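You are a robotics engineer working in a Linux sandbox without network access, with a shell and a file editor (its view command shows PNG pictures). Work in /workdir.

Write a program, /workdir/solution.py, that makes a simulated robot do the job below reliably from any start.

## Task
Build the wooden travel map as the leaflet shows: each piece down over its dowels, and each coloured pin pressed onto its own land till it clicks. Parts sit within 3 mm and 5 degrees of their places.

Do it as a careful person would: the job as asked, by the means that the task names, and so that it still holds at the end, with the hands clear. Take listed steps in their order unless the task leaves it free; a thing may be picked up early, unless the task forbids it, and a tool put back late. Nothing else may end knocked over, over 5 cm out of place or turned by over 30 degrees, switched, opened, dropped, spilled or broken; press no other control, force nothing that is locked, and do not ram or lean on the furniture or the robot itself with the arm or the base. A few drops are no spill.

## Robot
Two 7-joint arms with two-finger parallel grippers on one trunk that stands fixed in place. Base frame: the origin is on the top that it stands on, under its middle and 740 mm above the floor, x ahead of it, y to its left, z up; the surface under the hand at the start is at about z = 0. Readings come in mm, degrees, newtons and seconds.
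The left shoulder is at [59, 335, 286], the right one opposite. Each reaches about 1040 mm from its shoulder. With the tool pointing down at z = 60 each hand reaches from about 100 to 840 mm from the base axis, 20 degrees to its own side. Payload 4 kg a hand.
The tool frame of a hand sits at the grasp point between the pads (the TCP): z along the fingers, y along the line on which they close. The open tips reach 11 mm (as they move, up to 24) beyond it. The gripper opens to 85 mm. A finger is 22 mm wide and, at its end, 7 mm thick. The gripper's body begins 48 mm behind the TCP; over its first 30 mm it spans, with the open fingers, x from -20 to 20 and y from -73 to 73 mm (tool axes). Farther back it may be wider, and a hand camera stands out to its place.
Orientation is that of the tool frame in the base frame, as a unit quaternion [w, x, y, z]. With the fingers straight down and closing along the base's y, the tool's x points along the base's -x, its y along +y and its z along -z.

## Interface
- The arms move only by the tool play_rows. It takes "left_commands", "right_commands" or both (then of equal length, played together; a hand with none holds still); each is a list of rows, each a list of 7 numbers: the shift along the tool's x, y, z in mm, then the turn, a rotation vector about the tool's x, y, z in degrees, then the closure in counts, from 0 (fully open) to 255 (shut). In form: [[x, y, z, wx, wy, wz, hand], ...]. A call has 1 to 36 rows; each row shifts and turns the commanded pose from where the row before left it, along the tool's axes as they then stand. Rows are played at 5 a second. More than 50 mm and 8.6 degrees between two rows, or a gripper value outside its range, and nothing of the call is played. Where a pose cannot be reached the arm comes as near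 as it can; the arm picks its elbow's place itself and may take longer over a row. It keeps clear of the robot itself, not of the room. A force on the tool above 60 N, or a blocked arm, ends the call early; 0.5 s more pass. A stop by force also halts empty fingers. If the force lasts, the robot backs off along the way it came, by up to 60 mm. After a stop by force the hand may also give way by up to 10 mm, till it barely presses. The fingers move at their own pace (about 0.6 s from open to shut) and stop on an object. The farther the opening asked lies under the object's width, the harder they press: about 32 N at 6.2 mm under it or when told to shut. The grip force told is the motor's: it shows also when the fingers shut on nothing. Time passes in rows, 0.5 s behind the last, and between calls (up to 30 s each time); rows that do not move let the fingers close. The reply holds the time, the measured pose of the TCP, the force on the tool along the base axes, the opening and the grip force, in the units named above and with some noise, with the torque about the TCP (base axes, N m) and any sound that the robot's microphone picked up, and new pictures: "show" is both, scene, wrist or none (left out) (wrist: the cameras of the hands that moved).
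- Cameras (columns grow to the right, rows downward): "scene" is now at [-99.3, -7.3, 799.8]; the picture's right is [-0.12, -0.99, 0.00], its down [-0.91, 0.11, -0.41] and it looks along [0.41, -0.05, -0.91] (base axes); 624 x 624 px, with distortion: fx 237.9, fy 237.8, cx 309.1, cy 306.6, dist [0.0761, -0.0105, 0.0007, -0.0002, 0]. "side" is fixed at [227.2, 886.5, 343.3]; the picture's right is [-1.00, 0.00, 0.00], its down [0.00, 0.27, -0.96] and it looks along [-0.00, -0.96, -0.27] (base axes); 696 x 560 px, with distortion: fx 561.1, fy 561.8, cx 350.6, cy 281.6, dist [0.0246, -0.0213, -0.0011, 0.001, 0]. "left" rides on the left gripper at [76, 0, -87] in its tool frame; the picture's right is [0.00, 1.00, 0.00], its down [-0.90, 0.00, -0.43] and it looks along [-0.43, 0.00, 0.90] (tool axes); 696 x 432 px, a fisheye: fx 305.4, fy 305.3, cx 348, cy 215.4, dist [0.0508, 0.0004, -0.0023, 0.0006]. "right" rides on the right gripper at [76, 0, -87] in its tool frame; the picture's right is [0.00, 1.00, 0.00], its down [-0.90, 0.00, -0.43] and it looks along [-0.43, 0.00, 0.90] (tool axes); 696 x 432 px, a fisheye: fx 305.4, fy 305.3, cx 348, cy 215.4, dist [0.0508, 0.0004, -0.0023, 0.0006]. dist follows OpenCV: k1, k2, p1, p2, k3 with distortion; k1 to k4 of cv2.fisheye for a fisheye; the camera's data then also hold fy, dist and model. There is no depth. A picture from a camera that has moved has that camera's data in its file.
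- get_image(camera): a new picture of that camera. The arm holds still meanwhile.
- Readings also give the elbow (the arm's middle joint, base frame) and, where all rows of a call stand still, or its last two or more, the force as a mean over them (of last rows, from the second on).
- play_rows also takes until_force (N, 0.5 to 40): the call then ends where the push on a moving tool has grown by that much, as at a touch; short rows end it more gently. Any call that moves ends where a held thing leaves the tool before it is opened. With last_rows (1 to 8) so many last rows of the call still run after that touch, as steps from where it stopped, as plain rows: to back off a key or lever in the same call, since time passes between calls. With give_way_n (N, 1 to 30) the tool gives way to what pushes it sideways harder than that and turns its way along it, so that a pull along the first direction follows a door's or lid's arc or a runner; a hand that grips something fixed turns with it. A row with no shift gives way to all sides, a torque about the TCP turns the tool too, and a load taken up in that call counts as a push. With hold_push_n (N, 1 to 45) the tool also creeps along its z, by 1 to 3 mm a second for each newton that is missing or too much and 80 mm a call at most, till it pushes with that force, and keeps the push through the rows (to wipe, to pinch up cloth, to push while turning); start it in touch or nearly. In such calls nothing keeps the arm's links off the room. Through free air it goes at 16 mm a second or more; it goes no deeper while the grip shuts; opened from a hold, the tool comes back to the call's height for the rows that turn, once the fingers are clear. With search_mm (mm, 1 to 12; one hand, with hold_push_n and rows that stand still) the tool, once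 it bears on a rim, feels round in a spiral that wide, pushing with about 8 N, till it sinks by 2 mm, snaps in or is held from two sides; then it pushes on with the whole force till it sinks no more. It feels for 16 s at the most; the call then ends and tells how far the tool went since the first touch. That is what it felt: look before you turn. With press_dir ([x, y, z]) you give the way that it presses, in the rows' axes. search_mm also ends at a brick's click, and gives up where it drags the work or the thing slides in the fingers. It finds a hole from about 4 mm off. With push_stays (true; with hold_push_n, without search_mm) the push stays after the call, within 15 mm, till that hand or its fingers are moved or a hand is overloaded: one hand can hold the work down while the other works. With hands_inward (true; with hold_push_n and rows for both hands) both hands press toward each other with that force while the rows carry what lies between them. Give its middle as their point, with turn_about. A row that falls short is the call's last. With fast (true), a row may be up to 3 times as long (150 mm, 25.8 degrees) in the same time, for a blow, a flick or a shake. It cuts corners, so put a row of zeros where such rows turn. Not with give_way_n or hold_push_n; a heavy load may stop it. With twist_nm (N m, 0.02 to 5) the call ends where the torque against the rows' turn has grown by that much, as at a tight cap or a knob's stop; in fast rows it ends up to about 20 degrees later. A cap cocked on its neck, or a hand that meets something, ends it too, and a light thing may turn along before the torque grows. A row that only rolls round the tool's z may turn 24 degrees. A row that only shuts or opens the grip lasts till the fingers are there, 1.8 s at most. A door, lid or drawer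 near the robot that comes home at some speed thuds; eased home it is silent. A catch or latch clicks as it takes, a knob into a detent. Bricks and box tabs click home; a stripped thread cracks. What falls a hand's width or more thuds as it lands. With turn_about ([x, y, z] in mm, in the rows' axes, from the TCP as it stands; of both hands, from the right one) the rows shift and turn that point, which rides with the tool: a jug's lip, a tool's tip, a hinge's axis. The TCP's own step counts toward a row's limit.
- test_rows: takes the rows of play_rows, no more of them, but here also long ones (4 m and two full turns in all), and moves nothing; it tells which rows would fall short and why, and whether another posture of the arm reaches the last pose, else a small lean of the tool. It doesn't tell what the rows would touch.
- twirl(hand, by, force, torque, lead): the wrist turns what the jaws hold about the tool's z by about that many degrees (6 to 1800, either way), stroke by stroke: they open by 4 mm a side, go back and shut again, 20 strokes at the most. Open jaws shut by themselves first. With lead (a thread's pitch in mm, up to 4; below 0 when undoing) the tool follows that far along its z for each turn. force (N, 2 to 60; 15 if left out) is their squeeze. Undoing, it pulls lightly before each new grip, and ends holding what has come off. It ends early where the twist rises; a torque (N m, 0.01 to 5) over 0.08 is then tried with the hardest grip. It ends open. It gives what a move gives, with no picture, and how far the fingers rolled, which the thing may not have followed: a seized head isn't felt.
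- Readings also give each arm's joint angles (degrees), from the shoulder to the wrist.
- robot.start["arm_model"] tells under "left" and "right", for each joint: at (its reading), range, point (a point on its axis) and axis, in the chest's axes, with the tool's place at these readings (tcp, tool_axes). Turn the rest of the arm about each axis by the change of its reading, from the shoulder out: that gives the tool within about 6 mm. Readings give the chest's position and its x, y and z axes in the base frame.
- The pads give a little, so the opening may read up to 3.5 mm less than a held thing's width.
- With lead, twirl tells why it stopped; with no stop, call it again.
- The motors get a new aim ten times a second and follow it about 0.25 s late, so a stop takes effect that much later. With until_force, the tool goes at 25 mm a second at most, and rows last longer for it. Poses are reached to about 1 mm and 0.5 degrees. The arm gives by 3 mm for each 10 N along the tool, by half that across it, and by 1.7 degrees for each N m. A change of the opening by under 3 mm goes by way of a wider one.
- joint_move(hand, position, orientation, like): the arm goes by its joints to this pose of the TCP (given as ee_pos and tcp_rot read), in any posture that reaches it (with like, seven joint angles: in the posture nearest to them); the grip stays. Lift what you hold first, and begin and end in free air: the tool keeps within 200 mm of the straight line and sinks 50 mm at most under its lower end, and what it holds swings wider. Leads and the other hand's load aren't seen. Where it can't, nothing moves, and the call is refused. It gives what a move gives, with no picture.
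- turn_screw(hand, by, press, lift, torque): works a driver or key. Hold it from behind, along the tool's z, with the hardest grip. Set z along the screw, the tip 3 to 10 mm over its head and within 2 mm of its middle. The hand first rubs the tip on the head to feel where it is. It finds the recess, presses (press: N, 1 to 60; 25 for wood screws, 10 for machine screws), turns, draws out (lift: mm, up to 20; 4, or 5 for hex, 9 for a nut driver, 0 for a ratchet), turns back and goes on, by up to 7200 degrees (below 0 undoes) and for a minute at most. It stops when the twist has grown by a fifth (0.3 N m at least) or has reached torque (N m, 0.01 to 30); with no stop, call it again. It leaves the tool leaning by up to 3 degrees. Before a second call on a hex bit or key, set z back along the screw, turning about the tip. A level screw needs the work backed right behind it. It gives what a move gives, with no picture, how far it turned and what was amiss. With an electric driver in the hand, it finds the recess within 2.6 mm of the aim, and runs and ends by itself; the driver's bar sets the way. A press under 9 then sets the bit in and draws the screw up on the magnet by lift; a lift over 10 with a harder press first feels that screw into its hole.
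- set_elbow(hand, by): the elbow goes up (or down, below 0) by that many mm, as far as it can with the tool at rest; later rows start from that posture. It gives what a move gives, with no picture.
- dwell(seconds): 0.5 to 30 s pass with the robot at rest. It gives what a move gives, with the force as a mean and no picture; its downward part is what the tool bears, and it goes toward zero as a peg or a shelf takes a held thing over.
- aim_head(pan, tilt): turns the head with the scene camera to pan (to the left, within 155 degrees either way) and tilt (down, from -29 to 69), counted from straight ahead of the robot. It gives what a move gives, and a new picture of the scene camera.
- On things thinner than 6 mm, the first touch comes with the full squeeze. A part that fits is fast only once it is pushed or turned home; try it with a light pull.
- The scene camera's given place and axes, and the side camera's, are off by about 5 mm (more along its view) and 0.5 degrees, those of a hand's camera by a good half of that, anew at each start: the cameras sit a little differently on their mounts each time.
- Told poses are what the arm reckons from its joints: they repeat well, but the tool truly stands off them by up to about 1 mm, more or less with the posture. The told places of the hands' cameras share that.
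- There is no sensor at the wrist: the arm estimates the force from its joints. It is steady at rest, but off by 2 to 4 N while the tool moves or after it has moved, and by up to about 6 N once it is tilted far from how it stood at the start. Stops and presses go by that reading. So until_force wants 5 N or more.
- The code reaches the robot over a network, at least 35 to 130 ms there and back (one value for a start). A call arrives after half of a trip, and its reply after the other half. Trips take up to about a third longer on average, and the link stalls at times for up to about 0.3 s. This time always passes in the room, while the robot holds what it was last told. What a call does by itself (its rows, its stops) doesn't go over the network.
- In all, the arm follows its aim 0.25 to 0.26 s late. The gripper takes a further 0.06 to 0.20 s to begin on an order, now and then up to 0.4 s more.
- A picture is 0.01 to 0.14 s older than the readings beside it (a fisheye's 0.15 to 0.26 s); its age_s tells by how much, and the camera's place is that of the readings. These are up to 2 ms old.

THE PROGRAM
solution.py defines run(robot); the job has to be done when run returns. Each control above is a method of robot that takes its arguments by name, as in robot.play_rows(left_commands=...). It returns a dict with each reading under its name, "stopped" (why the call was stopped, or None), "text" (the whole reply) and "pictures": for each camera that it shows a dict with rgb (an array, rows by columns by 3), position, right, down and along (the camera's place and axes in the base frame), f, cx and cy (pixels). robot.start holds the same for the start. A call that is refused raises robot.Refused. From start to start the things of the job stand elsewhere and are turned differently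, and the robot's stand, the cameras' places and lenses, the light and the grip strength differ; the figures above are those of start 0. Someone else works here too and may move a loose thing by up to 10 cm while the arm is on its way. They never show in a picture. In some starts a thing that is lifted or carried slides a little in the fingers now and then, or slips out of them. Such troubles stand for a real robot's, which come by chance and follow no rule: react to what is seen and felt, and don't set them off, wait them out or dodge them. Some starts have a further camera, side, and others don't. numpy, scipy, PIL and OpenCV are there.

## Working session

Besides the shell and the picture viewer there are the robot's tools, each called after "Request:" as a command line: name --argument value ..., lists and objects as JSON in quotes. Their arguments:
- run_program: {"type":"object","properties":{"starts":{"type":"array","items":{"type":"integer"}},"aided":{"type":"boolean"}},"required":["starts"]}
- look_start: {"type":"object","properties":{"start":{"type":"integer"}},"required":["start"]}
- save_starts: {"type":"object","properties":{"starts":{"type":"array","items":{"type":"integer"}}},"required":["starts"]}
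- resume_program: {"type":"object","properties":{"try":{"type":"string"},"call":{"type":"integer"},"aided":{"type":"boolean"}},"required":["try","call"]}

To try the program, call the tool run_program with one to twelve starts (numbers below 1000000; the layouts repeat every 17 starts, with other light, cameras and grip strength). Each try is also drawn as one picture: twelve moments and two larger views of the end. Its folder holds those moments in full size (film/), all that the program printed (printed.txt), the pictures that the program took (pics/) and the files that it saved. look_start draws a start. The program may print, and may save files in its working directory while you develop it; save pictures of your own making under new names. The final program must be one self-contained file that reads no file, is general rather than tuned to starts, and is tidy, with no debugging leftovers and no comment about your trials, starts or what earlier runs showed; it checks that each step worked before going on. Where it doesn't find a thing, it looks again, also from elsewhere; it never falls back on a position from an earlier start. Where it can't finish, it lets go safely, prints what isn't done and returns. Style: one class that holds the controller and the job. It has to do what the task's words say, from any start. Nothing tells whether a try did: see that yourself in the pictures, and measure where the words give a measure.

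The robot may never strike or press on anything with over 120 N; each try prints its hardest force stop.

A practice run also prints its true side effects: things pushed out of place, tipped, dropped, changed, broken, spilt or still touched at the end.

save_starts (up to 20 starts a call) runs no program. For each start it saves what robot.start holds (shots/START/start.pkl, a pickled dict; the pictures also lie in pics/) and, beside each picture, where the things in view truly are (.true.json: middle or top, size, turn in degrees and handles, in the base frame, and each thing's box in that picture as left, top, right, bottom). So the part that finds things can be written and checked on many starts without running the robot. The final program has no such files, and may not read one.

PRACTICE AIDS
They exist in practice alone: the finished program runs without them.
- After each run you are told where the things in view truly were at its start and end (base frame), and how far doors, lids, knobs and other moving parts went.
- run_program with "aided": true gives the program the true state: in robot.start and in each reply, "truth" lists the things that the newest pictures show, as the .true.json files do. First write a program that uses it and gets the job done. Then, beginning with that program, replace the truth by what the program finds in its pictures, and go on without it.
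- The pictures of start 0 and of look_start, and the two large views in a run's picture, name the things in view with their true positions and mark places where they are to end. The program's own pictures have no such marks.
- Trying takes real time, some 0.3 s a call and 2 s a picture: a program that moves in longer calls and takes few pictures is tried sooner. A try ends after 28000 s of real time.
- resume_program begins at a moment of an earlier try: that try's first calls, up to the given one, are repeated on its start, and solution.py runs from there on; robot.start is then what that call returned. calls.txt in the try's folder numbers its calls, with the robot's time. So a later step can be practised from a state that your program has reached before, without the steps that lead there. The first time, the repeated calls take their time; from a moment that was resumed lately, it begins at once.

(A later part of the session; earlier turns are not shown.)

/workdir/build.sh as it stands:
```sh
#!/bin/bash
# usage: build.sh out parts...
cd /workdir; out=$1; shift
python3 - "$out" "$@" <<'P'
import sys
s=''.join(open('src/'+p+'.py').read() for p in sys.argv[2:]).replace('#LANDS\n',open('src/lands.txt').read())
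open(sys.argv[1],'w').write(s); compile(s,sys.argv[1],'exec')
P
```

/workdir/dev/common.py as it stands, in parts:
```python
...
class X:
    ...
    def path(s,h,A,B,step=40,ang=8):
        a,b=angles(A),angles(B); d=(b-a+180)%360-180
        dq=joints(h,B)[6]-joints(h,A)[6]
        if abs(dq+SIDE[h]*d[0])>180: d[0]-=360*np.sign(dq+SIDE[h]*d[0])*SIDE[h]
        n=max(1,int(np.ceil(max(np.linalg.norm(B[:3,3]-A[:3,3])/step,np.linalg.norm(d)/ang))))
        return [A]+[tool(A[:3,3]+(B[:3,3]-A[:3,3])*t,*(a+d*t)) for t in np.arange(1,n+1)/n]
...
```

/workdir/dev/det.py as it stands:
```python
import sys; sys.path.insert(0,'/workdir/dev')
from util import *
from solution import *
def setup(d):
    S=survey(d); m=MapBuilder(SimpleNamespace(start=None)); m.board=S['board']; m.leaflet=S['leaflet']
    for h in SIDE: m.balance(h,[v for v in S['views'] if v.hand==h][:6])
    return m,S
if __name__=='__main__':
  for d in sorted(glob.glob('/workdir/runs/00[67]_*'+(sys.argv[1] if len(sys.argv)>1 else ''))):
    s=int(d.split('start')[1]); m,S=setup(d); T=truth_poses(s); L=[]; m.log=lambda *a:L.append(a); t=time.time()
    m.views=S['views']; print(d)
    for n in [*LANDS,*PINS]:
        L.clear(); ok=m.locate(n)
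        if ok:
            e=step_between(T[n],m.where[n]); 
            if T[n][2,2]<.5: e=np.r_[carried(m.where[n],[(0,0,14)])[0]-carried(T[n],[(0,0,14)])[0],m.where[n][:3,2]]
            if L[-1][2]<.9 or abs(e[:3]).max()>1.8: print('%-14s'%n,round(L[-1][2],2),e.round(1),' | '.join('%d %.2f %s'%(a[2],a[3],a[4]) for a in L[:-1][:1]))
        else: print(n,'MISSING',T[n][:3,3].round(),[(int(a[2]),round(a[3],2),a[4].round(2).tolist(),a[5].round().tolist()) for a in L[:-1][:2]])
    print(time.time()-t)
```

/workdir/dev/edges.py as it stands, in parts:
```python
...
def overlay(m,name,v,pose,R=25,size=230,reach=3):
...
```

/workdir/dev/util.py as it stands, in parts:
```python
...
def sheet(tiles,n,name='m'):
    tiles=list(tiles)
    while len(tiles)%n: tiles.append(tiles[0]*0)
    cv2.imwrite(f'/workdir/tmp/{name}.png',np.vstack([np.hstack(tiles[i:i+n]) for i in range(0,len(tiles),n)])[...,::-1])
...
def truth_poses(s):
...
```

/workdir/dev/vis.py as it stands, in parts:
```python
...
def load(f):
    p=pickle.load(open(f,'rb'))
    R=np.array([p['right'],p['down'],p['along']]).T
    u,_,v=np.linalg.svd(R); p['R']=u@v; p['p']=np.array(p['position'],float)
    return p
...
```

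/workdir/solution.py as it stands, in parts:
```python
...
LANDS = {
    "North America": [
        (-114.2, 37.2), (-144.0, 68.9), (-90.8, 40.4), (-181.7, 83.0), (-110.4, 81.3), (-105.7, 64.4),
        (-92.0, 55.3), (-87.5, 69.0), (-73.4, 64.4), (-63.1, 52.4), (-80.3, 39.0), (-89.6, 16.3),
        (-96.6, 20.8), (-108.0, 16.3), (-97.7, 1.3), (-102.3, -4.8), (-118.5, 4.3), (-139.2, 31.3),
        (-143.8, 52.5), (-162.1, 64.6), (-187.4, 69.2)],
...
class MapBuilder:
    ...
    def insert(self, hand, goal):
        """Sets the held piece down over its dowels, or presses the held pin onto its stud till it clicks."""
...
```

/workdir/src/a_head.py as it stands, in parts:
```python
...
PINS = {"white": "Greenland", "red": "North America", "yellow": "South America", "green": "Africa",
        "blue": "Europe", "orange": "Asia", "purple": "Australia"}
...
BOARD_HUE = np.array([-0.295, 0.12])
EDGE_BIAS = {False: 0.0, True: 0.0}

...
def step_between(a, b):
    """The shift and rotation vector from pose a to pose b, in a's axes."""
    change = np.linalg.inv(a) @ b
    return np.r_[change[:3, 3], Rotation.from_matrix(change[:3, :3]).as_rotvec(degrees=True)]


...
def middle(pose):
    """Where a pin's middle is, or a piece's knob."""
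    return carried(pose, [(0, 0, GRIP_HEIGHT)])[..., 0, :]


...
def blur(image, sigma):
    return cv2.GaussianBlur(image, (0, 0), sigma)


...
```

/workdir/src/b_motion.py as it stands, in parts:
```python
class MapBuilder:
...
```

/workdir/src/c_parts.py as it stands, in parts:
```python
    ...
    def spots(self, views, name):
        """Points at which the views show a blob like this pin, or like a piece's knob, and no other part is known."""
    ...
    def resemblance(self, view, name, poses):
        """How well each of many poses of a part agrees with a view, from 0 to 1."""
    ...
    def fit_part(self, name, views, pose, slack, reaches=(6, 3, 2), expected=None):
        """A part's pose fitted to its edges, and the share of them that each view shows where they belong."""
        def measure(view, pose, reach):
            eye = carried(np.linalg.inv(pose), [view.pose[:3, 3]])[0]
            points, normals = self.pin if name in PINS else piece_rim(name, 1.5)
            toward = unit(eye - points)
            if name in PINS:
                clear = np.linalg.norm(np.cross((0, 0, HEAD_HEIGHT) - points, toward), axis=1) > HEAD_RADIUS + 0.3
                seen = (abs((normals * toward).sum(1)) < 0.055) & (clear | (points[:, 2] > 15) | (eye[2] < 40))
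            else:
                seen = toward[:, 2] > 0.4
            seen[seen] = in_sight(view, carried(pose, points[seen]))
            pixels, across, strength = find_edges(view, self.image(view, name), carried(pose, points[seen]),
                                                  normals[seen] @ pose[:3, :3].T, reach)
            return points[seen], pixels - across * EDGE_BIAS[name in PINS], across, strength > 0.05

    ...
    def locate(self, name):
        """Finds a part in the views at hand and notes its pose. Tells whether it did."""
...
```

View /workdir/tmp/m.png

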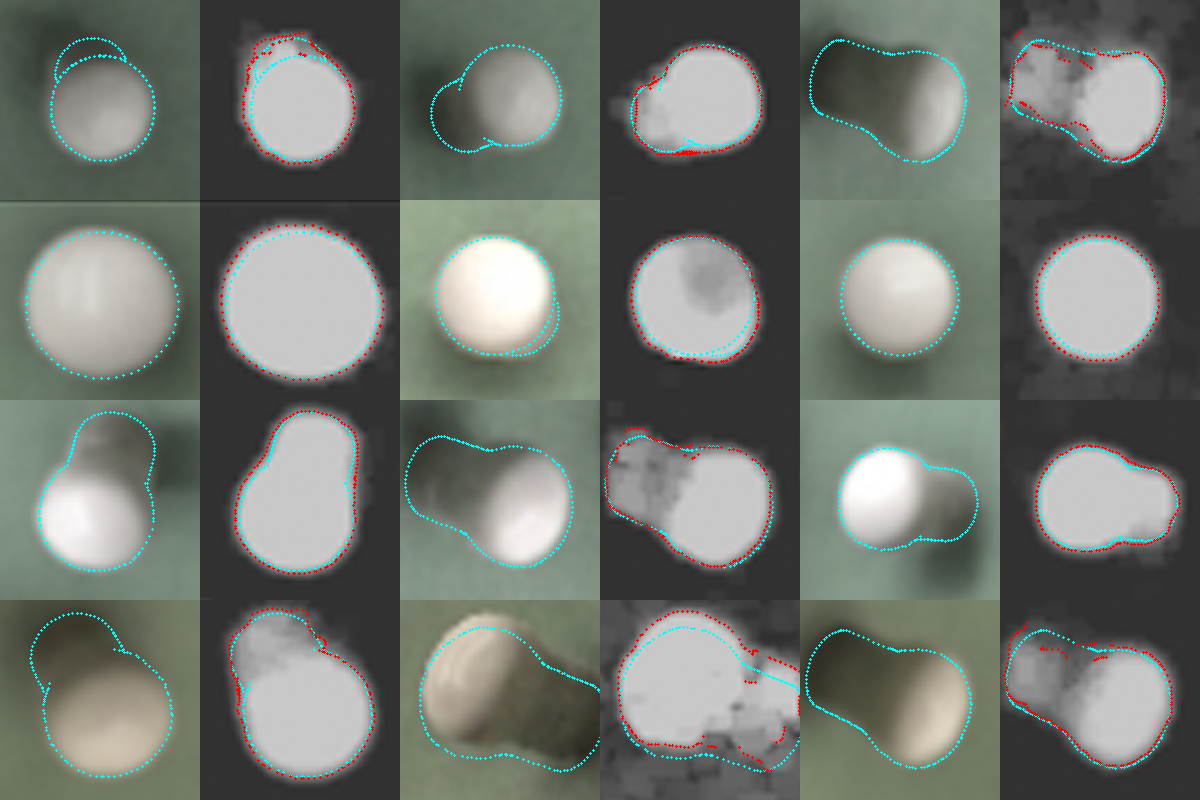

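```bash
cd /workdir && python3 - <<'E'
s=open('src/a_head.py').read()
s=s.replace('EDGE_BIAS = {False: 0.0, True: 0.0}','# By how many pixels a part looks wider than it is, in the image that shows it.\nEDGE_BIAS = {**dict.fromkeys(LANDS, 0.2), **dict.fromkeys(PINS, -0.55), "white": 0.45}')
open('src/a_head.py','w').write(s)
s=open('src/c_parts.py').read()
s=s.replace('EDGE_BIAS[name in PINS]','EDGE_BIAS[name]')
open('src/c_parts.py','w').write(s)
E
./build.sh solution.py a_head b_motion c_parts d_job t_dev; cat > dev/one.py <<'E'
import sys; sys.path.insert(0,'/workdir/dev')
from det import *
name=sys.argv[1]
for d in sorted(glob.glob('/workdir/runs/00[67]_*')):
    s=int(d.split('start')[1]); m,S=setup(d); T=truth_poses(s); L=[]; m.log=lambda *a:L.append(a); m.views=S['views']
    sp=m.spots(m.views,name); print(s,middle(T[name]).round(),[x.round().tolist() for x in sp if np.linalg.norm(x-middle(T[name]))<40],len(sp))
    m.locate(name)
    for a in L[:-1]:
        if np.linalg.norm(a[5]-T[name][:3,3])<50: print('   ',int(a[2]),round(float(a[3]),2),a[4],a[5].round(),round(a[6],2))
E
python3 dev/one.py white
```

```text
12 [109. 184.  16.] [[109.0, 185.0, 16.0], [121.0, 178.0, 16.0]] 90
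    0 1.0 [0.71 0.93 0.65 0.76] [109. 184.  -1.] 1.0
23 [145. -32.  16.] [[146.0, -32.0, 16.0]] 46
    0 1.0 [0.87 0.85 1.   0.89] [146. -32.   0.] 1.0
26 [ 203. -285.   16.] [[202.0, -285.0, 16.0], [226.0, -301.0, 16.0]] 60
    0 1.0 [0.98 0.96 1.   0.92] [ 202. -285.   -0.] 1.0
27 [284. 150.   9.] [[283.0, 150.0, 10.0]] 56
    0 1.0 [0.34 0.09 0.4  0.48] [283. 151.  -7.] 1.0
    1 1.0 [0.88 0.79 0.57 0.78] [269. 152.   6.] 0.29
    1 1.0 [0.84 0.81 0.55 0.74] [269. 152.   6.] 0.28
28 [205. 228.  16.] [[205.0, 230.0, 16.0], [233.0, 246.0, 16.0]] 50
    0 0.97 [0.97 0.3  0.81 0.8 ] [205. 228.  -1.] 1.0
    1 0.98 [0.89 0.43 0.77 0.34] [193. 234.   5.] 0.75
    1 0.97 [0.94 0.49 0.81 0.38] [194. 236.   5.] 0.75
```

Request:
run_program --starts '[17,20,22]'

```text
start 17: the program ran to its end; ended at 552 s after 342 calls; force stops 0; side effects: none; picture: runs/008_start17/film.png
truly, at the start (base frame, mm): map board middle [422.0, -15.0, 12.0], turned -90.0 degrees; north america piece middle [248.0, -421.0, 15.0], turned -60.0 degrees; south america piece middle [399.0, -281.0, 15.0], turned -71.0 degrees; greenland piece middle [184.0, -238.0, 15.0], turned -93.0 degrees; europe piece middle [124.0, -62.0, 15.0], turned 37.0 degrees; africa piece middle [315.0, 326.0, 15.0], turned 77.0 degrees; asia piece middle [466.0, 324.0, 15.0], turned -97.0 degrees; australia piece middle [432.0, -404.0, 15.0], turned -79.0 degrees; compass rose middle [615.0, -319.0, 11.0], turned -87.0 degrees; red map pin middle [168.0, 233.0, 14.0], turned 0.0 degrees; yellow map pin middle [312.0, -271.0, 14.0], turned -6.0 degrees; white map pin middle [206.0, 281.0, 14.0], turned 135.0 degrees; blue map pin middle [246.0, 1.0, 20.0], turned 119.0 degrees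; green map pin middle [231.0, 135.0, 14.0], turned -55.0 degrees; orange map pin middle [284.0, -315.0, 14.0], turned -4.0 degrees; purple map pin middle [271.0, -186.0, 20.0], turned -79.0 degrees
truly, at the end (base frame, mm): map board middle [422.0, -15.0, 12.0], turned -90.0 degrees; north america piece middle [460.0, 111.0, 30.0], turned -90.0 degrees; south america piece middle [366.0, 49.0, 30.0], turned -89.0 degrees; greenland piece middle [135.0, -160.0, 15.0], turned -99.0 degrees; europe piece middle [481.0, -40.0, 30.0], turned -90.0 degrees; africa piece middle [399.0, -36.0, 30.0], turned -89.0 degrees; asia piece middle [463.0, -128.0, 30.0], turned -90.0 degrees; australia piece middle [364.0, -171.0, 30.0], turned -89.0 degrees; compass rose middle [369.0, 129.0, 26.0], turned -90.0 degrees; red map pin middle [168.0, 233.0, 14.0], turned 0.0 degrees; yellow map pin middle [312.0, -271.0, 14.0], turned -6.0 degrees; white map pin middle [206.0, 281.0, 14.0], turned 135.0 degrees; blue map pin middle [246.0, 1.0, 20.0], turned 119.0 degrees; green map pin middle [231.0, 135.0, 14.0], turned -55.0 degrees; orange map pin middle [284.0, -315.0, 14.0], turned -4.0 degrees; purple map pin middle [271.0, -186.0, 20.0], turned -79.0 degrees
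Not done: Greenland, white, red, yellow, green, blue, orange, purple

start 20: the program crashed; ended at 384 s after 216 calls; force stops 0; side effects: map pin white is still touched; picture: runs/008_start20/film.png
truly, at the start (base frame, mm): map board middle [419.0, -26.0, 12.0], turned -89.0 degrees; north america piece middle [207.0, -363.0, 15.0], turned 2.0 degrees; south america piece middle [438.0, -326.0, 15.0], turned -132.0 degrees; greenland piece middle [303.0, -520.0, 15.0], turned 20.0 degrees; europe piece middle [144.0, 26.0, 15.0], turned -54.0 degrees; africa piece middle [213.0, 348.0, 15.0], turned 88.0 degrees; asia piece middle [535.0, 310.0, 15.0], turned 72.0 degrees; australia piece middle [501.0, -516.0, 15.0], turned -172.0 degrees; compass rose middle [599.0, -420.0, 11.0], turned 89.0 degrees; red map pin middle [133.0, -120.0, 14.0], turned 125.0 degrees; yellow map pin middle [307.0, -347.0, 14.0], turned -83.0 degrees; white map pin middle [263.0, -5.0, 20.0], turned 9.0 degrees; blue map pin middle [153.0, 103.0, 14.0], turned 170.0 degrees; green map pin middle [294.0, 207.0, 14.0], turned 50.0 degrees; orange map pin middle [168.0, -47.0, 14.0], turned 44.0 degrees; purple map pin middle [318.0, -300.0, 14.0], turned -32.0 degrees
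truly, at the end (base frame, mm): map board middle [419.0, -26.0, 12.0], turned -89.0 degrees; north america piece middle [454.0, 99.0, 30.0], turned -89.0 degrees; south america piece middle [361.0, 36.0, 30.0], turned -88.0 degrees; greenland piece middle [501.0, 24.0, 30.0], turned -89.0 degrees; europe piece middle [477.0, -51.0, 30.0], turned -88.0 degrees; africa piece middle [395.0, -48.0, 30.0], turned -88.0 degrees; asia piece middle [462.0, -139.0, 30.0], turned -89.0 degrees; australia piece middle [363.0, -183.0, 30.0], turned -90.0 degrees; compass rose middle [363.0, 116.0, 26.0], turned -89.0 degrees; red map pin middle [133.0, -120.0, 14.0], turned 125.0 degrees; yellow map pin middle [307.0, -347.0, 14.0], turned -83.0 degrees; white map pin middle [263.0, -5.0, 20.0], turned 9.0 degrees; blue map pin middle [153.0, 103.0, 14.0], turned 170.0 degrees; green map pin middle [294.0, 207.0, 14.0], turned 50.0 degrees; orange map pin middle [168.0, -47.0, 14.0], turned 44.0 degrees; purple map pin middle [318.0, -300.0, 14.0], turned -32.0 degrees
Traceback (most recent call last):
  File "solution.py", line 1129, in run
    m.build()
    ~~~~~~~^^
  File "solution.py", line 1104, in build
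    all(self.assemble(name) for name in PINS)
    ~~~^^^^^^^^^^^^^^^^^^^^^^^^^^^^^^^^^^^^^^
  File "solution.py", line 1104, in <genexpr>
    all(self.assemble(name) for name in PINS)
        ~~~~~~~~~~~~~^^^^^^
  File "solution.py", line 1073, in assemble
    known = plan is not None and self.pick(plan) and self.put(plan)
                                 ~~~~~~~~~^^^^^^
  File "solution.py", line 937, in pick
    return self.lift(hand)
           ~~~~~~~~~^^^^^^
  File "solution.py", line 945, in lift
    self.play(hand, [lifted(start, 2), lifted(start, 7), clear, top])
    ~~~~~~~~~^^^^^^^^^^^^^^^^^^^^^^^^^^^^^^^^^^^^^^^^^^^^^^^^^^^^^^^^
  File "solution.py", line 399, in play
    self.now = self.robot.play_rows(**self.rows(hand, poses, still), **options)
               ~~~~~~~~~~~~~~~~~~~~^^^^^^^^^^^^^^^^^^^^^^^^^^^^^^^^^^^^^^^^^^^^
Refused: row 4 steps farther than a row can; nothing moved

start 22: the program crashed; ended at 811 s after 457 calls; force stops 0; side effects: map pin white is still touched; picture: runs/008_start22/film.png
truly, at the start (base frame, mm): map board middle [437.0, 97.0, 12.0], turned -81.0 degrees; north america piece middle [277.0, -254.0, 15.0], turned -92.0 degrees; south america piece middle [668.0, -202.0, 15.0], turned 96.0 degrees; greenland piece middle [394.0, -294.0, 15.0], turned -4.0 degrees; europe piece middle [199.0, 440.0, 15.0], turned 118.0 degrees; africa piece middle [188.0, 553.0, 15.0], turned -80.0 degrees; asia piece middle [558.0, 465.0, 15.0], turned 64.0 degrees; australia piece middle [491.0, -357.0, 15.0], turned 150.0 degrees; compass rose middle [502.0, -194.0, 11.0], turned -55.0 degrees; red map pin middle [152.0, 109.0, 14.0], turned 5.0 degrees; yellow map pin middle [144.0, -173.0, 14.0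], turned -173.0 degrees; white map pin middle [155.0, 193.0, 14.0], turned 17.0 degrees; blue map pin middle [115.0, 169.0, 14.0], turned 70.0 degrees; green map pin middle [236.0, 333.0, 14.0], turned -20.0 degrees; orange map pin middle [169.0, 59.0, 14.0], turned -131.0 degrees; purple map pin middle [134.0, 1.0, 14.0], turned 116.0 degrees
truly, at the end (base frame, mm): map board middle [437.0, 97.0, 12.0], turned -81.0 degrees; north america piece middle [456.0, 228.0, 30.0], turned -81.0 degrees; south america piece middle [371.0, 152.0, 30.0], turned -81.0 degrees; greenland piece middle [513.0, 158.0, 30.0], turned -82.0 degrees; europe piece middle [498.0, 81.0, 30.0], turned -81.0 degrees; africa piece middle [416.0, 73.0, 30.0], turned -81.0 degrees; asia piece middle [494.0, -9.0, 30.0], turned -80.0 degrees; australia piece middle [402.0, -66.0, 30.0], turned -81.0 degrees; compass rose middle [362.0, 232.0, 26.0], turned -80.0 degrees; red map pin middle [152.0, 109.0, 14.0], turned 5.0 degrees; yellow map pin middle [144.0, -173.0, 14.0], turned -173.0 degrees; white map pin middle [155.0, 193.0, 14.0], turned 17.0 degrees; blue map pin middle [115.0, 169.0, 14.0], turned 70.0 degrees; green map pin middle [236.0, 333.0, 14.0], turned -20.0 degrees; orange map pin middle [169.0, 59.0, 14.0], turned -131.0 degrees; purple map pin middle [134.0, 1.0, 14.0], turned 116.0 degrees
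Traceback (most recent call last):
  File "solution.py", line 1129, in run
    m.build()
    ~~~~~~~^^
  File "solution.py", line 1104, in build
    all(self.assemble(name) for name in PINS)
    ~~~^^^^^^^^^^^^^^^^^^^^^^^^^^^^^^^^^^^^^^
  File "solution.py", line 1104, in <genexpr>
    all(self.assemble(name) for name in PINS)
        ~~~~~~~~~~~~~^^^^^^
  File "solution.py", line 1073, in assemble
    known = plan is not None and self.pick(plan) and self.put(plan)
                                 ~~~~~~~~~^^^^^^
  File "solution.py", line 937, in pick
    return self.lift(hand)
           ~~~~~~~~~^^^^^^
  File "solution.py", line 945, in lift
    self.play(hand, [lifted(start, 2), lifted(start, 7), clear, top])
    ~~~~~~~~~^^^^^^^^^^^^^^^^^^^^^^^^^^^^^^^^^^^^^^^^^^^^^^^^^^^^^^^^
  File "solution.py", line 399, in play
    self.now = self.robot.play_rows(**self.rows(hand, poses, still), **options)
               ~~~~~~~~~~~~~~~~~~~~^^^^^^^^^^^^^^^^^^^^^^^^^^^^^^^^^^^^^^^^^^^^
Refused: row 4 steps farther than a row can; nothing moved
```

```bash
cd /workdir && grep -v "  try" runs/008_start20/log.txt | sed -n '17,200p' | cut -c1-170 | grep -v locate | head -75
```

```text
  105 plan North America left 0.25 True [ 217.31 -363.1    35.85  132.13   10.01    0.  ] [454.52  90.25  51.48  41.38   9.97  -0.05]
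  120 follow North America 1.0 [-0.79  0.65  0.27  0.    0.   -0.09]
  123 align [-0.58  0.08  0.38  0.03 -0.06  0.14]
  125 grip North America 12.8 [-0.64  0.09  0.68  0.18 -0.11 -0.36]
  131 follow North America 0.96 [-0.42 -0.4   0.12  0.2   0.07 -0.47]
  131 board 853 856 [418.84 -26.57  15.22]
  131 seat North America [ 0.25 -0.18  0.05] [  1.36   2.18 -41.81  -0.02  -0.11   0.4 ]
  136 align [-0.35 -0.03 -0.66  0.13 -0.01  0.09]
  138 lower North America -0.49 False False [-1.6  2.7  5.6] [0.3 0.3]
  142 follow North America 1.0 [ 0.45 -0.25 -0.25  0.12 -0.04 -0.23]
  142 RESULT North America True 142.5
  142 plan Greenland right 0.25 True [ 307.21 -517.68   35.7  -129.65  -10.      0.  ] [ 503.01   19.22   51.55 -238.6    -9.99   -0.05]
  149 follow Greenland 0.88 [ 0.03  0.06  0.55  0.    0.   -0.02]
  152 align [ 0.03  0.16  0.25 -0.07  0.11 -0.07]
  154 grip Greenland 12.8 [ 0.03  0.16  0.25  0.33 -0.2  -0.11]
  161 follow Greenland 0.72 [ 0.27 -0.41  0.58 -0.18  0.16 -0.27]
  161 board 687 687 [418.96 -26.51  14.52]
  161 seat Greenland [-0.47 -0.47 -0.5 ] [  1.18   0.41 -42.87  -0.12  -0.33   0.23]
  165 align [ 0.95 -0.27 -0.3  -0.14  0.27 -0.03]
  168 lower Greenland 0.48 False False [-1.5 -0.6  6.3] [ 0.7 -0.2]
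  172 follow Greenland 0.99 [-0.27 -0.28  0.3  -0.06  0.13  0.26]
  172 RESULT Greenland True 172.2
  172 plan Europe right 0.11 True [148.64  21.88  33.95 -53.37  -0.    -0.  ] [478.73 -57.71  49.96 -88.61   0.02   0.05]
  179 follow Europe 1.0 [ 0.04  0.15  0.83 -0.   -0.   -0.26]
  184 align [ 0.36 -0.25  0.32 -0.2  -0.16 -0.37]
  186 grip Europe 12.8 [ 0.27 -0.31  0.42 -0.2  -0.16 -0.37]
  192 follow Europe 0.88 [ 0.25  0.61  0.15 -0.46  0.27 -0.06]
  192 board 467 469 [419.43 -26.04  14.73]
  192 seat Europe [ 0.09 -0.04 -0.25] [  1.17  -0.96 -40.82   0.32  -0.47  -0.14]
  195 align [ 0.2  -0.11 -0.18 -0.08  0.26 -0.02]
  198 lower Europe -0.17 False False [ 1.3 -0.5  4.7] [0.7 0.7]
  202 follow Europe 1.0 [-1.17 -0.52  0.39 -0.03 -0.02  0.22]
  202 RESULT Europe True 201.8
  202 plan Asia left 0.0 True [529.01 310.52  34.71 171.35   0.01   0.01] [ 465.99 -137.71   50.01   11.39   -0.05   -0.03]
  210 follow Asia 1.0 [-0.12  0.5   0.31 -0.   -0.    0.07]
  213 align [-0.23  0.47  0.18  0.    0.12 -0.14]
  214 grip Asia 12.8 [-0.33  0.48  0.28 -0.11  0.13  0.31]
  222 follow Asia 0.91 [-0.46 -1.05 -0.3  -0.13  0.09 -0.04]
  222 board 480 482 [418.95 -25.89  15.34]
  222 seat Asia [0.64 0.49 0.24] [  0.51   2.55 -39.66   0.04  -0.2   -0.03]
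  227 align [ 0.64 -0.67  0.66 -0.14 -0.04 -0.54]
  230 lower Asia -0.44 False False [-1.2  2.2  5.6] [ 0.2 -0.7]
  234 follow Asia 0.98 [-0.36  1.04  0.1  -0.01  0.03 -0.27]
  234 RESULT Asia True 233.9
  234 plan Africa right 0.25 True [200.35 353.58  36.25 -42.23  10.01   0.01] [ 408.03  -52.36   51.46 -218.62   10.03   -0.04]
  247 follow Africa 0.99 [-0.11 -0.82  0.26 -0.    0.    0.04]
  251 align [ 0.11 -0.06  0.11  0.02  0.26  0.29]
  253 grip Africa 12.8 [ 0.07  0.01 -0.1   0.02  0.26  0.29]
  261 follow Africa 0.72 [ 0.64  0.78 -0.86 -5.17  5.45 -0.44]
  261 board 140 140 [419.38 -26.52  14.83]
  261 seat Africa [ 0.02 -0.59 -0.21] [  4.02   2.19 -39.66   5.05  -5.61   0.18]
  266 align [ 0.46 -0.63  0.19 -0.22  0.18  0.12]
  269 lower Africa -0.65 True False [ 0.4 -0.2  3.2] [ 1.6 -0.9]
  272 follow Africa 1.0 [-0.5  -0.24  0.39 -0.03  0.08  0.66]
  272 RESULT Africa True 272.1
  272 plan South America right 0.01 True [ 446.95 -338.14   34.78 -131.91    0.     -0.  ] [375.58  33.92  49.9  -88.61   0.02   0.05]
  276 follow South America 1.0 [-0.03  0.6  -0.56 -0.    0.    0.12]
  279 align [ 0.4   0.33 -0.41  0.    0.01 -0.05]
  280 grip South America 12.8 [ 1.07 -0.27 -0.31  0.    0.01 -0.05]
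  286 follow South America 0.97 [ 0.07  0.23  0.53 -0.4   0.29 -0.19]
  286 board 211 213 [419.16 -26.45  14.83]
  286 seat South America [-0.16 -0.49 -0.23] [  1.23   0.51 -41.56   0.39  -0.54   0.18]
  290 align [-0.02  0.07 -0.63  0.01 -0.14  0.14]
  293 lower South America 0.07 False False [-0.1  0.3  6.4] [0.2 0.1]
  297 follow South America 1.0 [-0.09 -0.73 -0.16  0.02  0.06  0.52]
  297 RESULT South America True 297.3
  297 plan Australia right 0.14 True [ 501.89 -515.16   34.32 -172.23   -0.      0.  ] [ 362.91 -182.15   49.83  -88.61    0.02    0.05]
  302 follow Australia 1.0 [-0.41  0.12  0.64 -0.    0.   -0.22]
  305 align [ 0.27 -0.35 -1.06 -0.1  -0.24 -0.09]
  306 grip Australia 12.8 [ 0.08 -0.47 -0.67  0.46 -0.08  0.02]
  313 follow Australia 0.73 [-2.   -0.14  0.45 -1.06 -4.26  0.57]
  313 board 58 58 [419.4  -25.97  14.98]
  313 seat Australia [ 0.02 -0.04 -0.06] [ -1.59   0.49 -40.74   0.94   4.38  -0.45]
  317 align [-0.23  0.87  0.12  0.08  0.17  0.23]
  319 lower Australia 8.99 True False [0.1 0.5 0.9] [0.5 0.2]
```

```bash
cd /workdir && for s in 17 22; do echo == $s; grep -E "RESULT|LOST|SEARCH|TOUCH|NOT ARR|TEST|lower" runs/008_start$s/log.txt | cut -c1-150 | head -50; done
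```

```text
== 17
  124 lower North America 0.22 True False [-1.6 -1.1  1.9] [0.1 0. ]
  127 RESULT North America True 126.9
  149 RESULT Greenland False 149.4
  158 lower Greenland 0.09 False False [-0.2  0.   3.1] [0.9 0. ]
  180 RESULT Greenland False 180.4
  189 lower Greenland -0.5 False False [ 1.7 -0.6  2.1] [ 0.4 -0.6]
  214 RESULT Greenland False 214.0
  222 lower Greenland -0.29 False False [-0.2  1.   3.5] [1.2 0.2]
  246 RESULT Greenland False 246.2
  254 lower Greenland 0.02 False False [-0.3  0.8  3.7] [ 0.9 -0.5]
  282 RESULT Greenland False 282.1
  290 lower Greenland 0.12 False False [-0.3  1.3  5.5] [ 0.1 -0.7]
  316 RESULT Greenland False 316.5
  325 lower Greenland -0.22 False False [ 0.5 -1.2  2.9] [ 0.3 -0.7]
  344 RESULT Greenland False 343.5
  374 RESULT Greenland False 374.4
  383 lower Greenland 0.14 True False [-0.7  0.6  0.6] [-0.6  0.1]
  413 lower Europe 0.3 True False [-0.6 -0.5  0.9] [-0.2  0.8]
  416 RESULT Europe True 416.5
  437 lower Asia -0.17 False False [-0.8  0.7  3.5] [1. 0.]
  441 RESULT Asia True 441.4
  473 lower Africa 0.32 False False [-1.5 -2.   6.4] [ 0.1 -0.1]
  477 RESULT Africa True 477.1
  495 lower South America 0.13 True False [ 0.5 -1.2  1.5] [0.2 0.1]
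  498 RESULT South America True 498.4
  518 lower Australia -0.1 False False [-1.1 -0.8  6.5] [ 0.5 -1. ]
  523 RESULT Australia True 522.6
  544 lower compass rose 1.57 True False [-0.6 -1.3  2.2] [-0.8  0.5]
  547 RESULT compass rose True 547.0
== 22
  130 lower North America 0.16 False False [-1.3  0.2  2.9] [ 0.3 -0.2]
  134 RESULT North America True 134.1
  151 RESULT Greenland False 151.2
  160 lower Greenland 0.73 True False [0.2 1.2 1.9] [-0.7  0. ]
  192 RESULT Greenland False 191.8
  200 lower Greenland 0.64 False False [0.4 1.3 2.5] [ 0.3 -0.4]
  235 lower Greenland 0.85 True False [-1.6  1.9  2.7] [0.6 0.2]
  239 RESULT Greenland True 238.7
  261 RESULT Europe False 261.2
  273 lower Europe 0.09 True False [1.6 0.5 1. ] [0.3 0.5]
  317 RESULT Europe False 316.6
  328 lower Europe -0.36 True False [1.6 3.  0.1] [-0.2  0.1]
  369 RESULT Europe False 369.0
  380 lower Europe 0.05 True False [-0.9  0.6  0.1] [0.4 0.1]
  417 RESULT Europe False 416.6
  427 lower Europe -0.32 False False [0.7 2.4 2.3] [0.  0.3]
  465 lower Europe -0.11 False False [ 0.1 -1.5  6.3] [0.3 0.1]
  469 RESULT Europe True 469.2
  499 lower Asia -0.48 False False [-1.4  0.8  3.5] [ 0.2 -0.1]
  503 RESULT Asia True 502.9
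  524 lower Africa 0.27 True False [-1.8  0.8  0.4] [0.1 0.1]
  527 RESULT Africa True 527.1
  553 lower South America 6.58 True False [-0.1  0.9  1.9] [ 1.5 -0.4]
  570 SEARCH 1.81 time: 570.0
  574 RESULT South America True 573.7
  591 RESULT Australia False 590.7
  600 lower Australia 0.25 True False [-0.8  0.9  2.3] [ 0.9 -0.1]
  631 lower Australia 0.5 True False [-0.4  1.4  1. ] [1.4 1.4]
  634 RESULT Australia True 634.4
  649 RESULT compass rose False 648.7
  657 lower compass rose 0.13 True False [-0.1  1.9  0.9] [0.4 0. ]
  682 RESULT compass rose False 682.4
  691 lower compass rose 0.06 False False [-2.1  0.8  4.6] [ 0.  -0.6]
  714 RESULT compass rose False 714.2
  722 lower compass rose 0.46 False False [-1.6  1.2  5.7] [0.8 0.1]
  752 RESULT compass rose False 752.2
  761 lower compass rose 0.15 False False [-1.2  1.7  2.2] [-0.4 -0.7]
  791 lower compass rose 0.61 True False [ 0.2  0.3 -1. ] [ 0.3 -0.6]
  794 RESULT compass rose True 793.8
```

```bash
cd /workdir && cat > dev/rec.py <<'E'
import sys; sys.path.insert(0,'/workdir/dev')
from edges import *
class Run:
    def __init__(s,d):
        s.d=d; R=pickle.load(open(d+'/record.pkl','rb')); s.R=R
        m=s.m=MapBuilder(SimpleNamespace(start=dict(time=0))); m.log=lambda *a:0
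        for k in R:
            if k!='record': setattr(m,k,R[k])
        s.views={(r['hand'],r['n']):r for k,r in R['record'] if k=='view'}
        s.follows=[r for k,r in R['record'] if k=='follow']
        s.calls=[(int(l.split()[0]),float(l.split()[1])) for l in open(d+'/calls.txt') if l[0].isdigit()]
    def view(s,hand,n):
        r=s.views[hand,n]
        c=[k for k,t in s.calls if abs(t-r['time'])<.16]
        f=next(f for k in c for f in [f'{s.d}/pics/{k:03d}_{hand}.png',f'{s.d}/pics/{k+1:03d}_{hand}.png',f'{s.d}/pics/{k+2:03d}_{hand}.png'] if os.path.exists(f))
        return SimpleNamespace(**r,rgb=blur(cv2.imread(f)[...,::-1].astype(np.float32),.5),images={},file=f)
def last(s): return sorted(glob.glob(f'/workdir/runs/*_start{s}'))[-1]
E
ls runs/008_start22/pics | grep png | sed -n '30,36p' | tr '\n' ' '; grep -n "" runs/008_start22/calls.txt | sed -n '58,72p' | tr '\n' ' '; python3 - <<'E'
import sys; sys.path.insert(0,'/workdir/dev')
from rec import *
tiles=[]
for s in (17,22):
    r=Run(last(s)); F=[f for f in r.follows if f['held'] and f['out'] is None]
    for f in F[::max(1,len(F)//3)][:3]:
        v=r.view(f['hand'],f['n']); pose,sh=r.m.fit_part(f['name'],[v],f['pose'],f['slack']); print(f['name'],sh,step_between(f['pose'],pose),v.file[-14:],r.m.resemblance(v,f['name'],pose))
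        tiles+=overlay(r.m,f['name'],v,f['pose'],R=95,size=350,reach=6)[0]
sheet(tiles,4)
E
```

```text
068_right.png 070_right.png 076_left.png 086_left.png 096_left.png 100_right.png 109_right.png 58:58 102.9 s test_rows 59:59 104.7 s play_rows 60:60 105.0 s test_rows 61:61 110.8 s play_rows 62:62 111.8 s play_rows 63:63 114.0 s play_rows 64:64 114.9 s play_rows 65:65 116.5 s play_rows 66:66 117.7 s play_rows 67:67 119.0 s play_rows 68:68 119.1 s test_rows 69:69 122.9 s play_rows 70:70 124.3 s play_rows 71:71 125.3 s play_rows 72:72 126.3 s play_rows Traceback (most recent call last):
  File "<stdin>", line 7, in <module>
  File "/workdir/dev/rec.py", line 15, in view
    f=next(f for k in c for f in [f'{s.d}/pics/{k:03d}_{hand}.png',f'{s.d}/pics/{k+1:03d}_{hand}.png',f'{s.d}/pics/{k+2:03d}_{hand}.png'] if os.path.exists(f))
StopIteration
```

View /workdir/tmp/m.png

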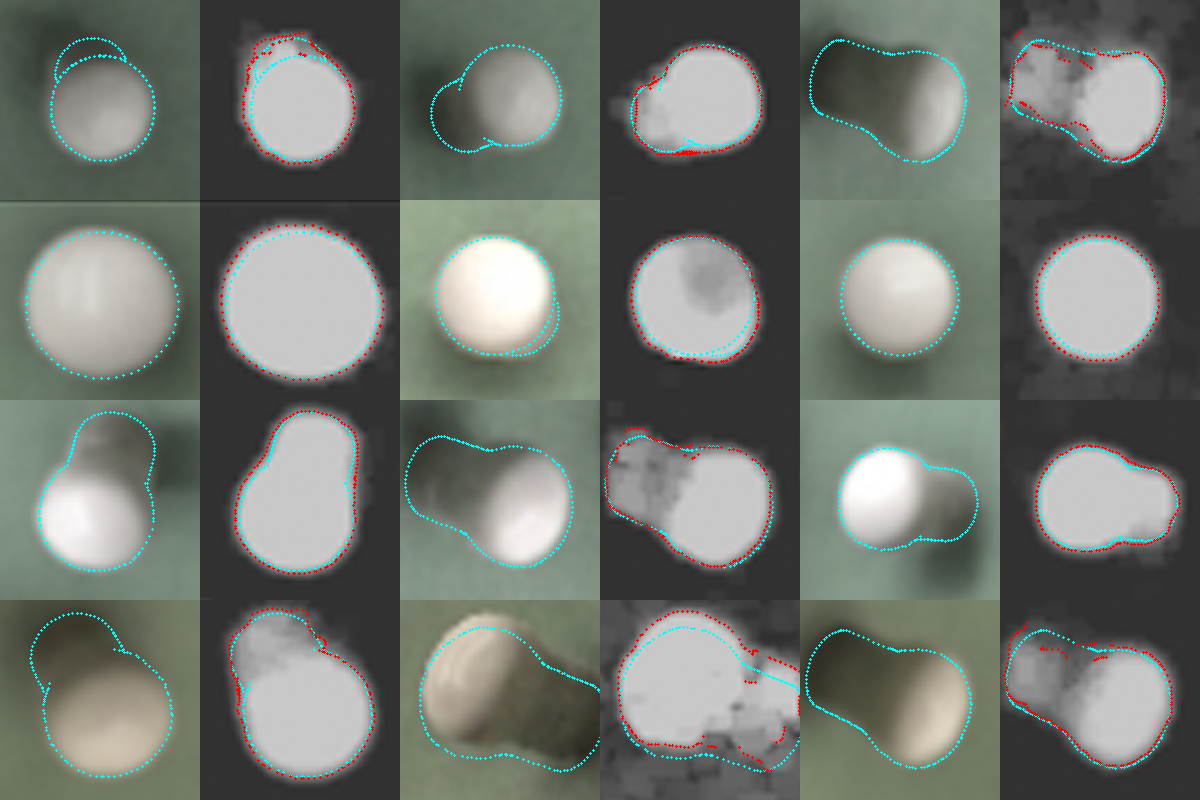

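```bash
cd /workdir && python3 - <<'E'
s=open('dev/rec.py').read()
a=s.index("        c=[k for k,t"); b=s.index("        return SimpleNamespace(**r")
s=s[:a]+'''        if not hasattr(s,'pos'): s.pos={f[:-5]+'.png':json.load(open(f)) for f in sorted(glob.glob(s.d+'/pics/*_[lr]*t.json'))}
        told=r['pose']@np.linalg.inv(s.m.mount[hand])
        fs=[f for f in s.pos if f.endswith(hand+'.png')]
        f=min(fs,key=lambda f:np.linalg.norm(np.array(s.pos[f]['position'])-told[:3,3])+.02*abs(fs.index(f)-1-n))
'''+s[b:]
open('dev/rec.py','w').write(s)
E
cat runs/008_start22/pics/076_left.json | head -c 600; ls runs/008_start22/pics/*.png | wc -l; python3 - <<'E'
import sys; sys.path.insert(0,'/workdir/dev')
from rec import *
tiles=[]
for s in (17,22):
    r=Run(last(s)); F=[f for f in r.follows if f['held'] and f['out'] is None]; print(len(r.views))
    for f in F[::max(1,len(F)//3)][:3]:
        v=r.view(f['hand'],f['n']); pose,sh=r.m.fit_part(f['name'],[v],f['pose'],f['slack']); print(f['name'],sh,step_between(f['pose'],pose),v.file[-14:],r.m.resemblance(v,f['name'],pose))
        tiles+=overlay(r.m,f['name'],v,f['pose'],R=95,size=350,reach=6)[0]
sheet(tiles,4)
E
```

```text
{"position": [306.9, -331.9, 200.2], "right": [-0.8841, -0.4673, -0.002], "down": [-0.4239, 0.8001, 0.4245], "along": [-0.1968, 0.3761, -0.9054], "f": 305.4, "cx": 348.0, "cy": 215.4, "fy": 305.3, "dist": [0.0508, 0.0004, -0.0023, 0.0006], "model": "fisheye", "age_s": 0.173}122
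92
Greenland [0.67] [-0.38  0.48  0.42 -0.67  0.33 -3.05] s/104_left.png 0.687513
Greenland [0.57] [0.41 0.17 0.53 7.68 1.68 1.52] s/155_left.png 0.5612844
Greenland [0.64] [-0.14  0.32  0.11  0.85  0.84 -0.29] s/204_left.png 0.6228175
118
Greenland [0.45] [ 1.43 -1.62  0.51  2.21  0.96  4.75] /109_right.png 0.47013128
Europe [0.55] [ 0.02 -0.01  0.42 -0.8  -0.01 -0.38] s/213_left.png 0.44518015
Australia [0.49] [-0.01  0.16  0.08 -0.29  0.24  0.87] /362_right.png 0.5581089
```

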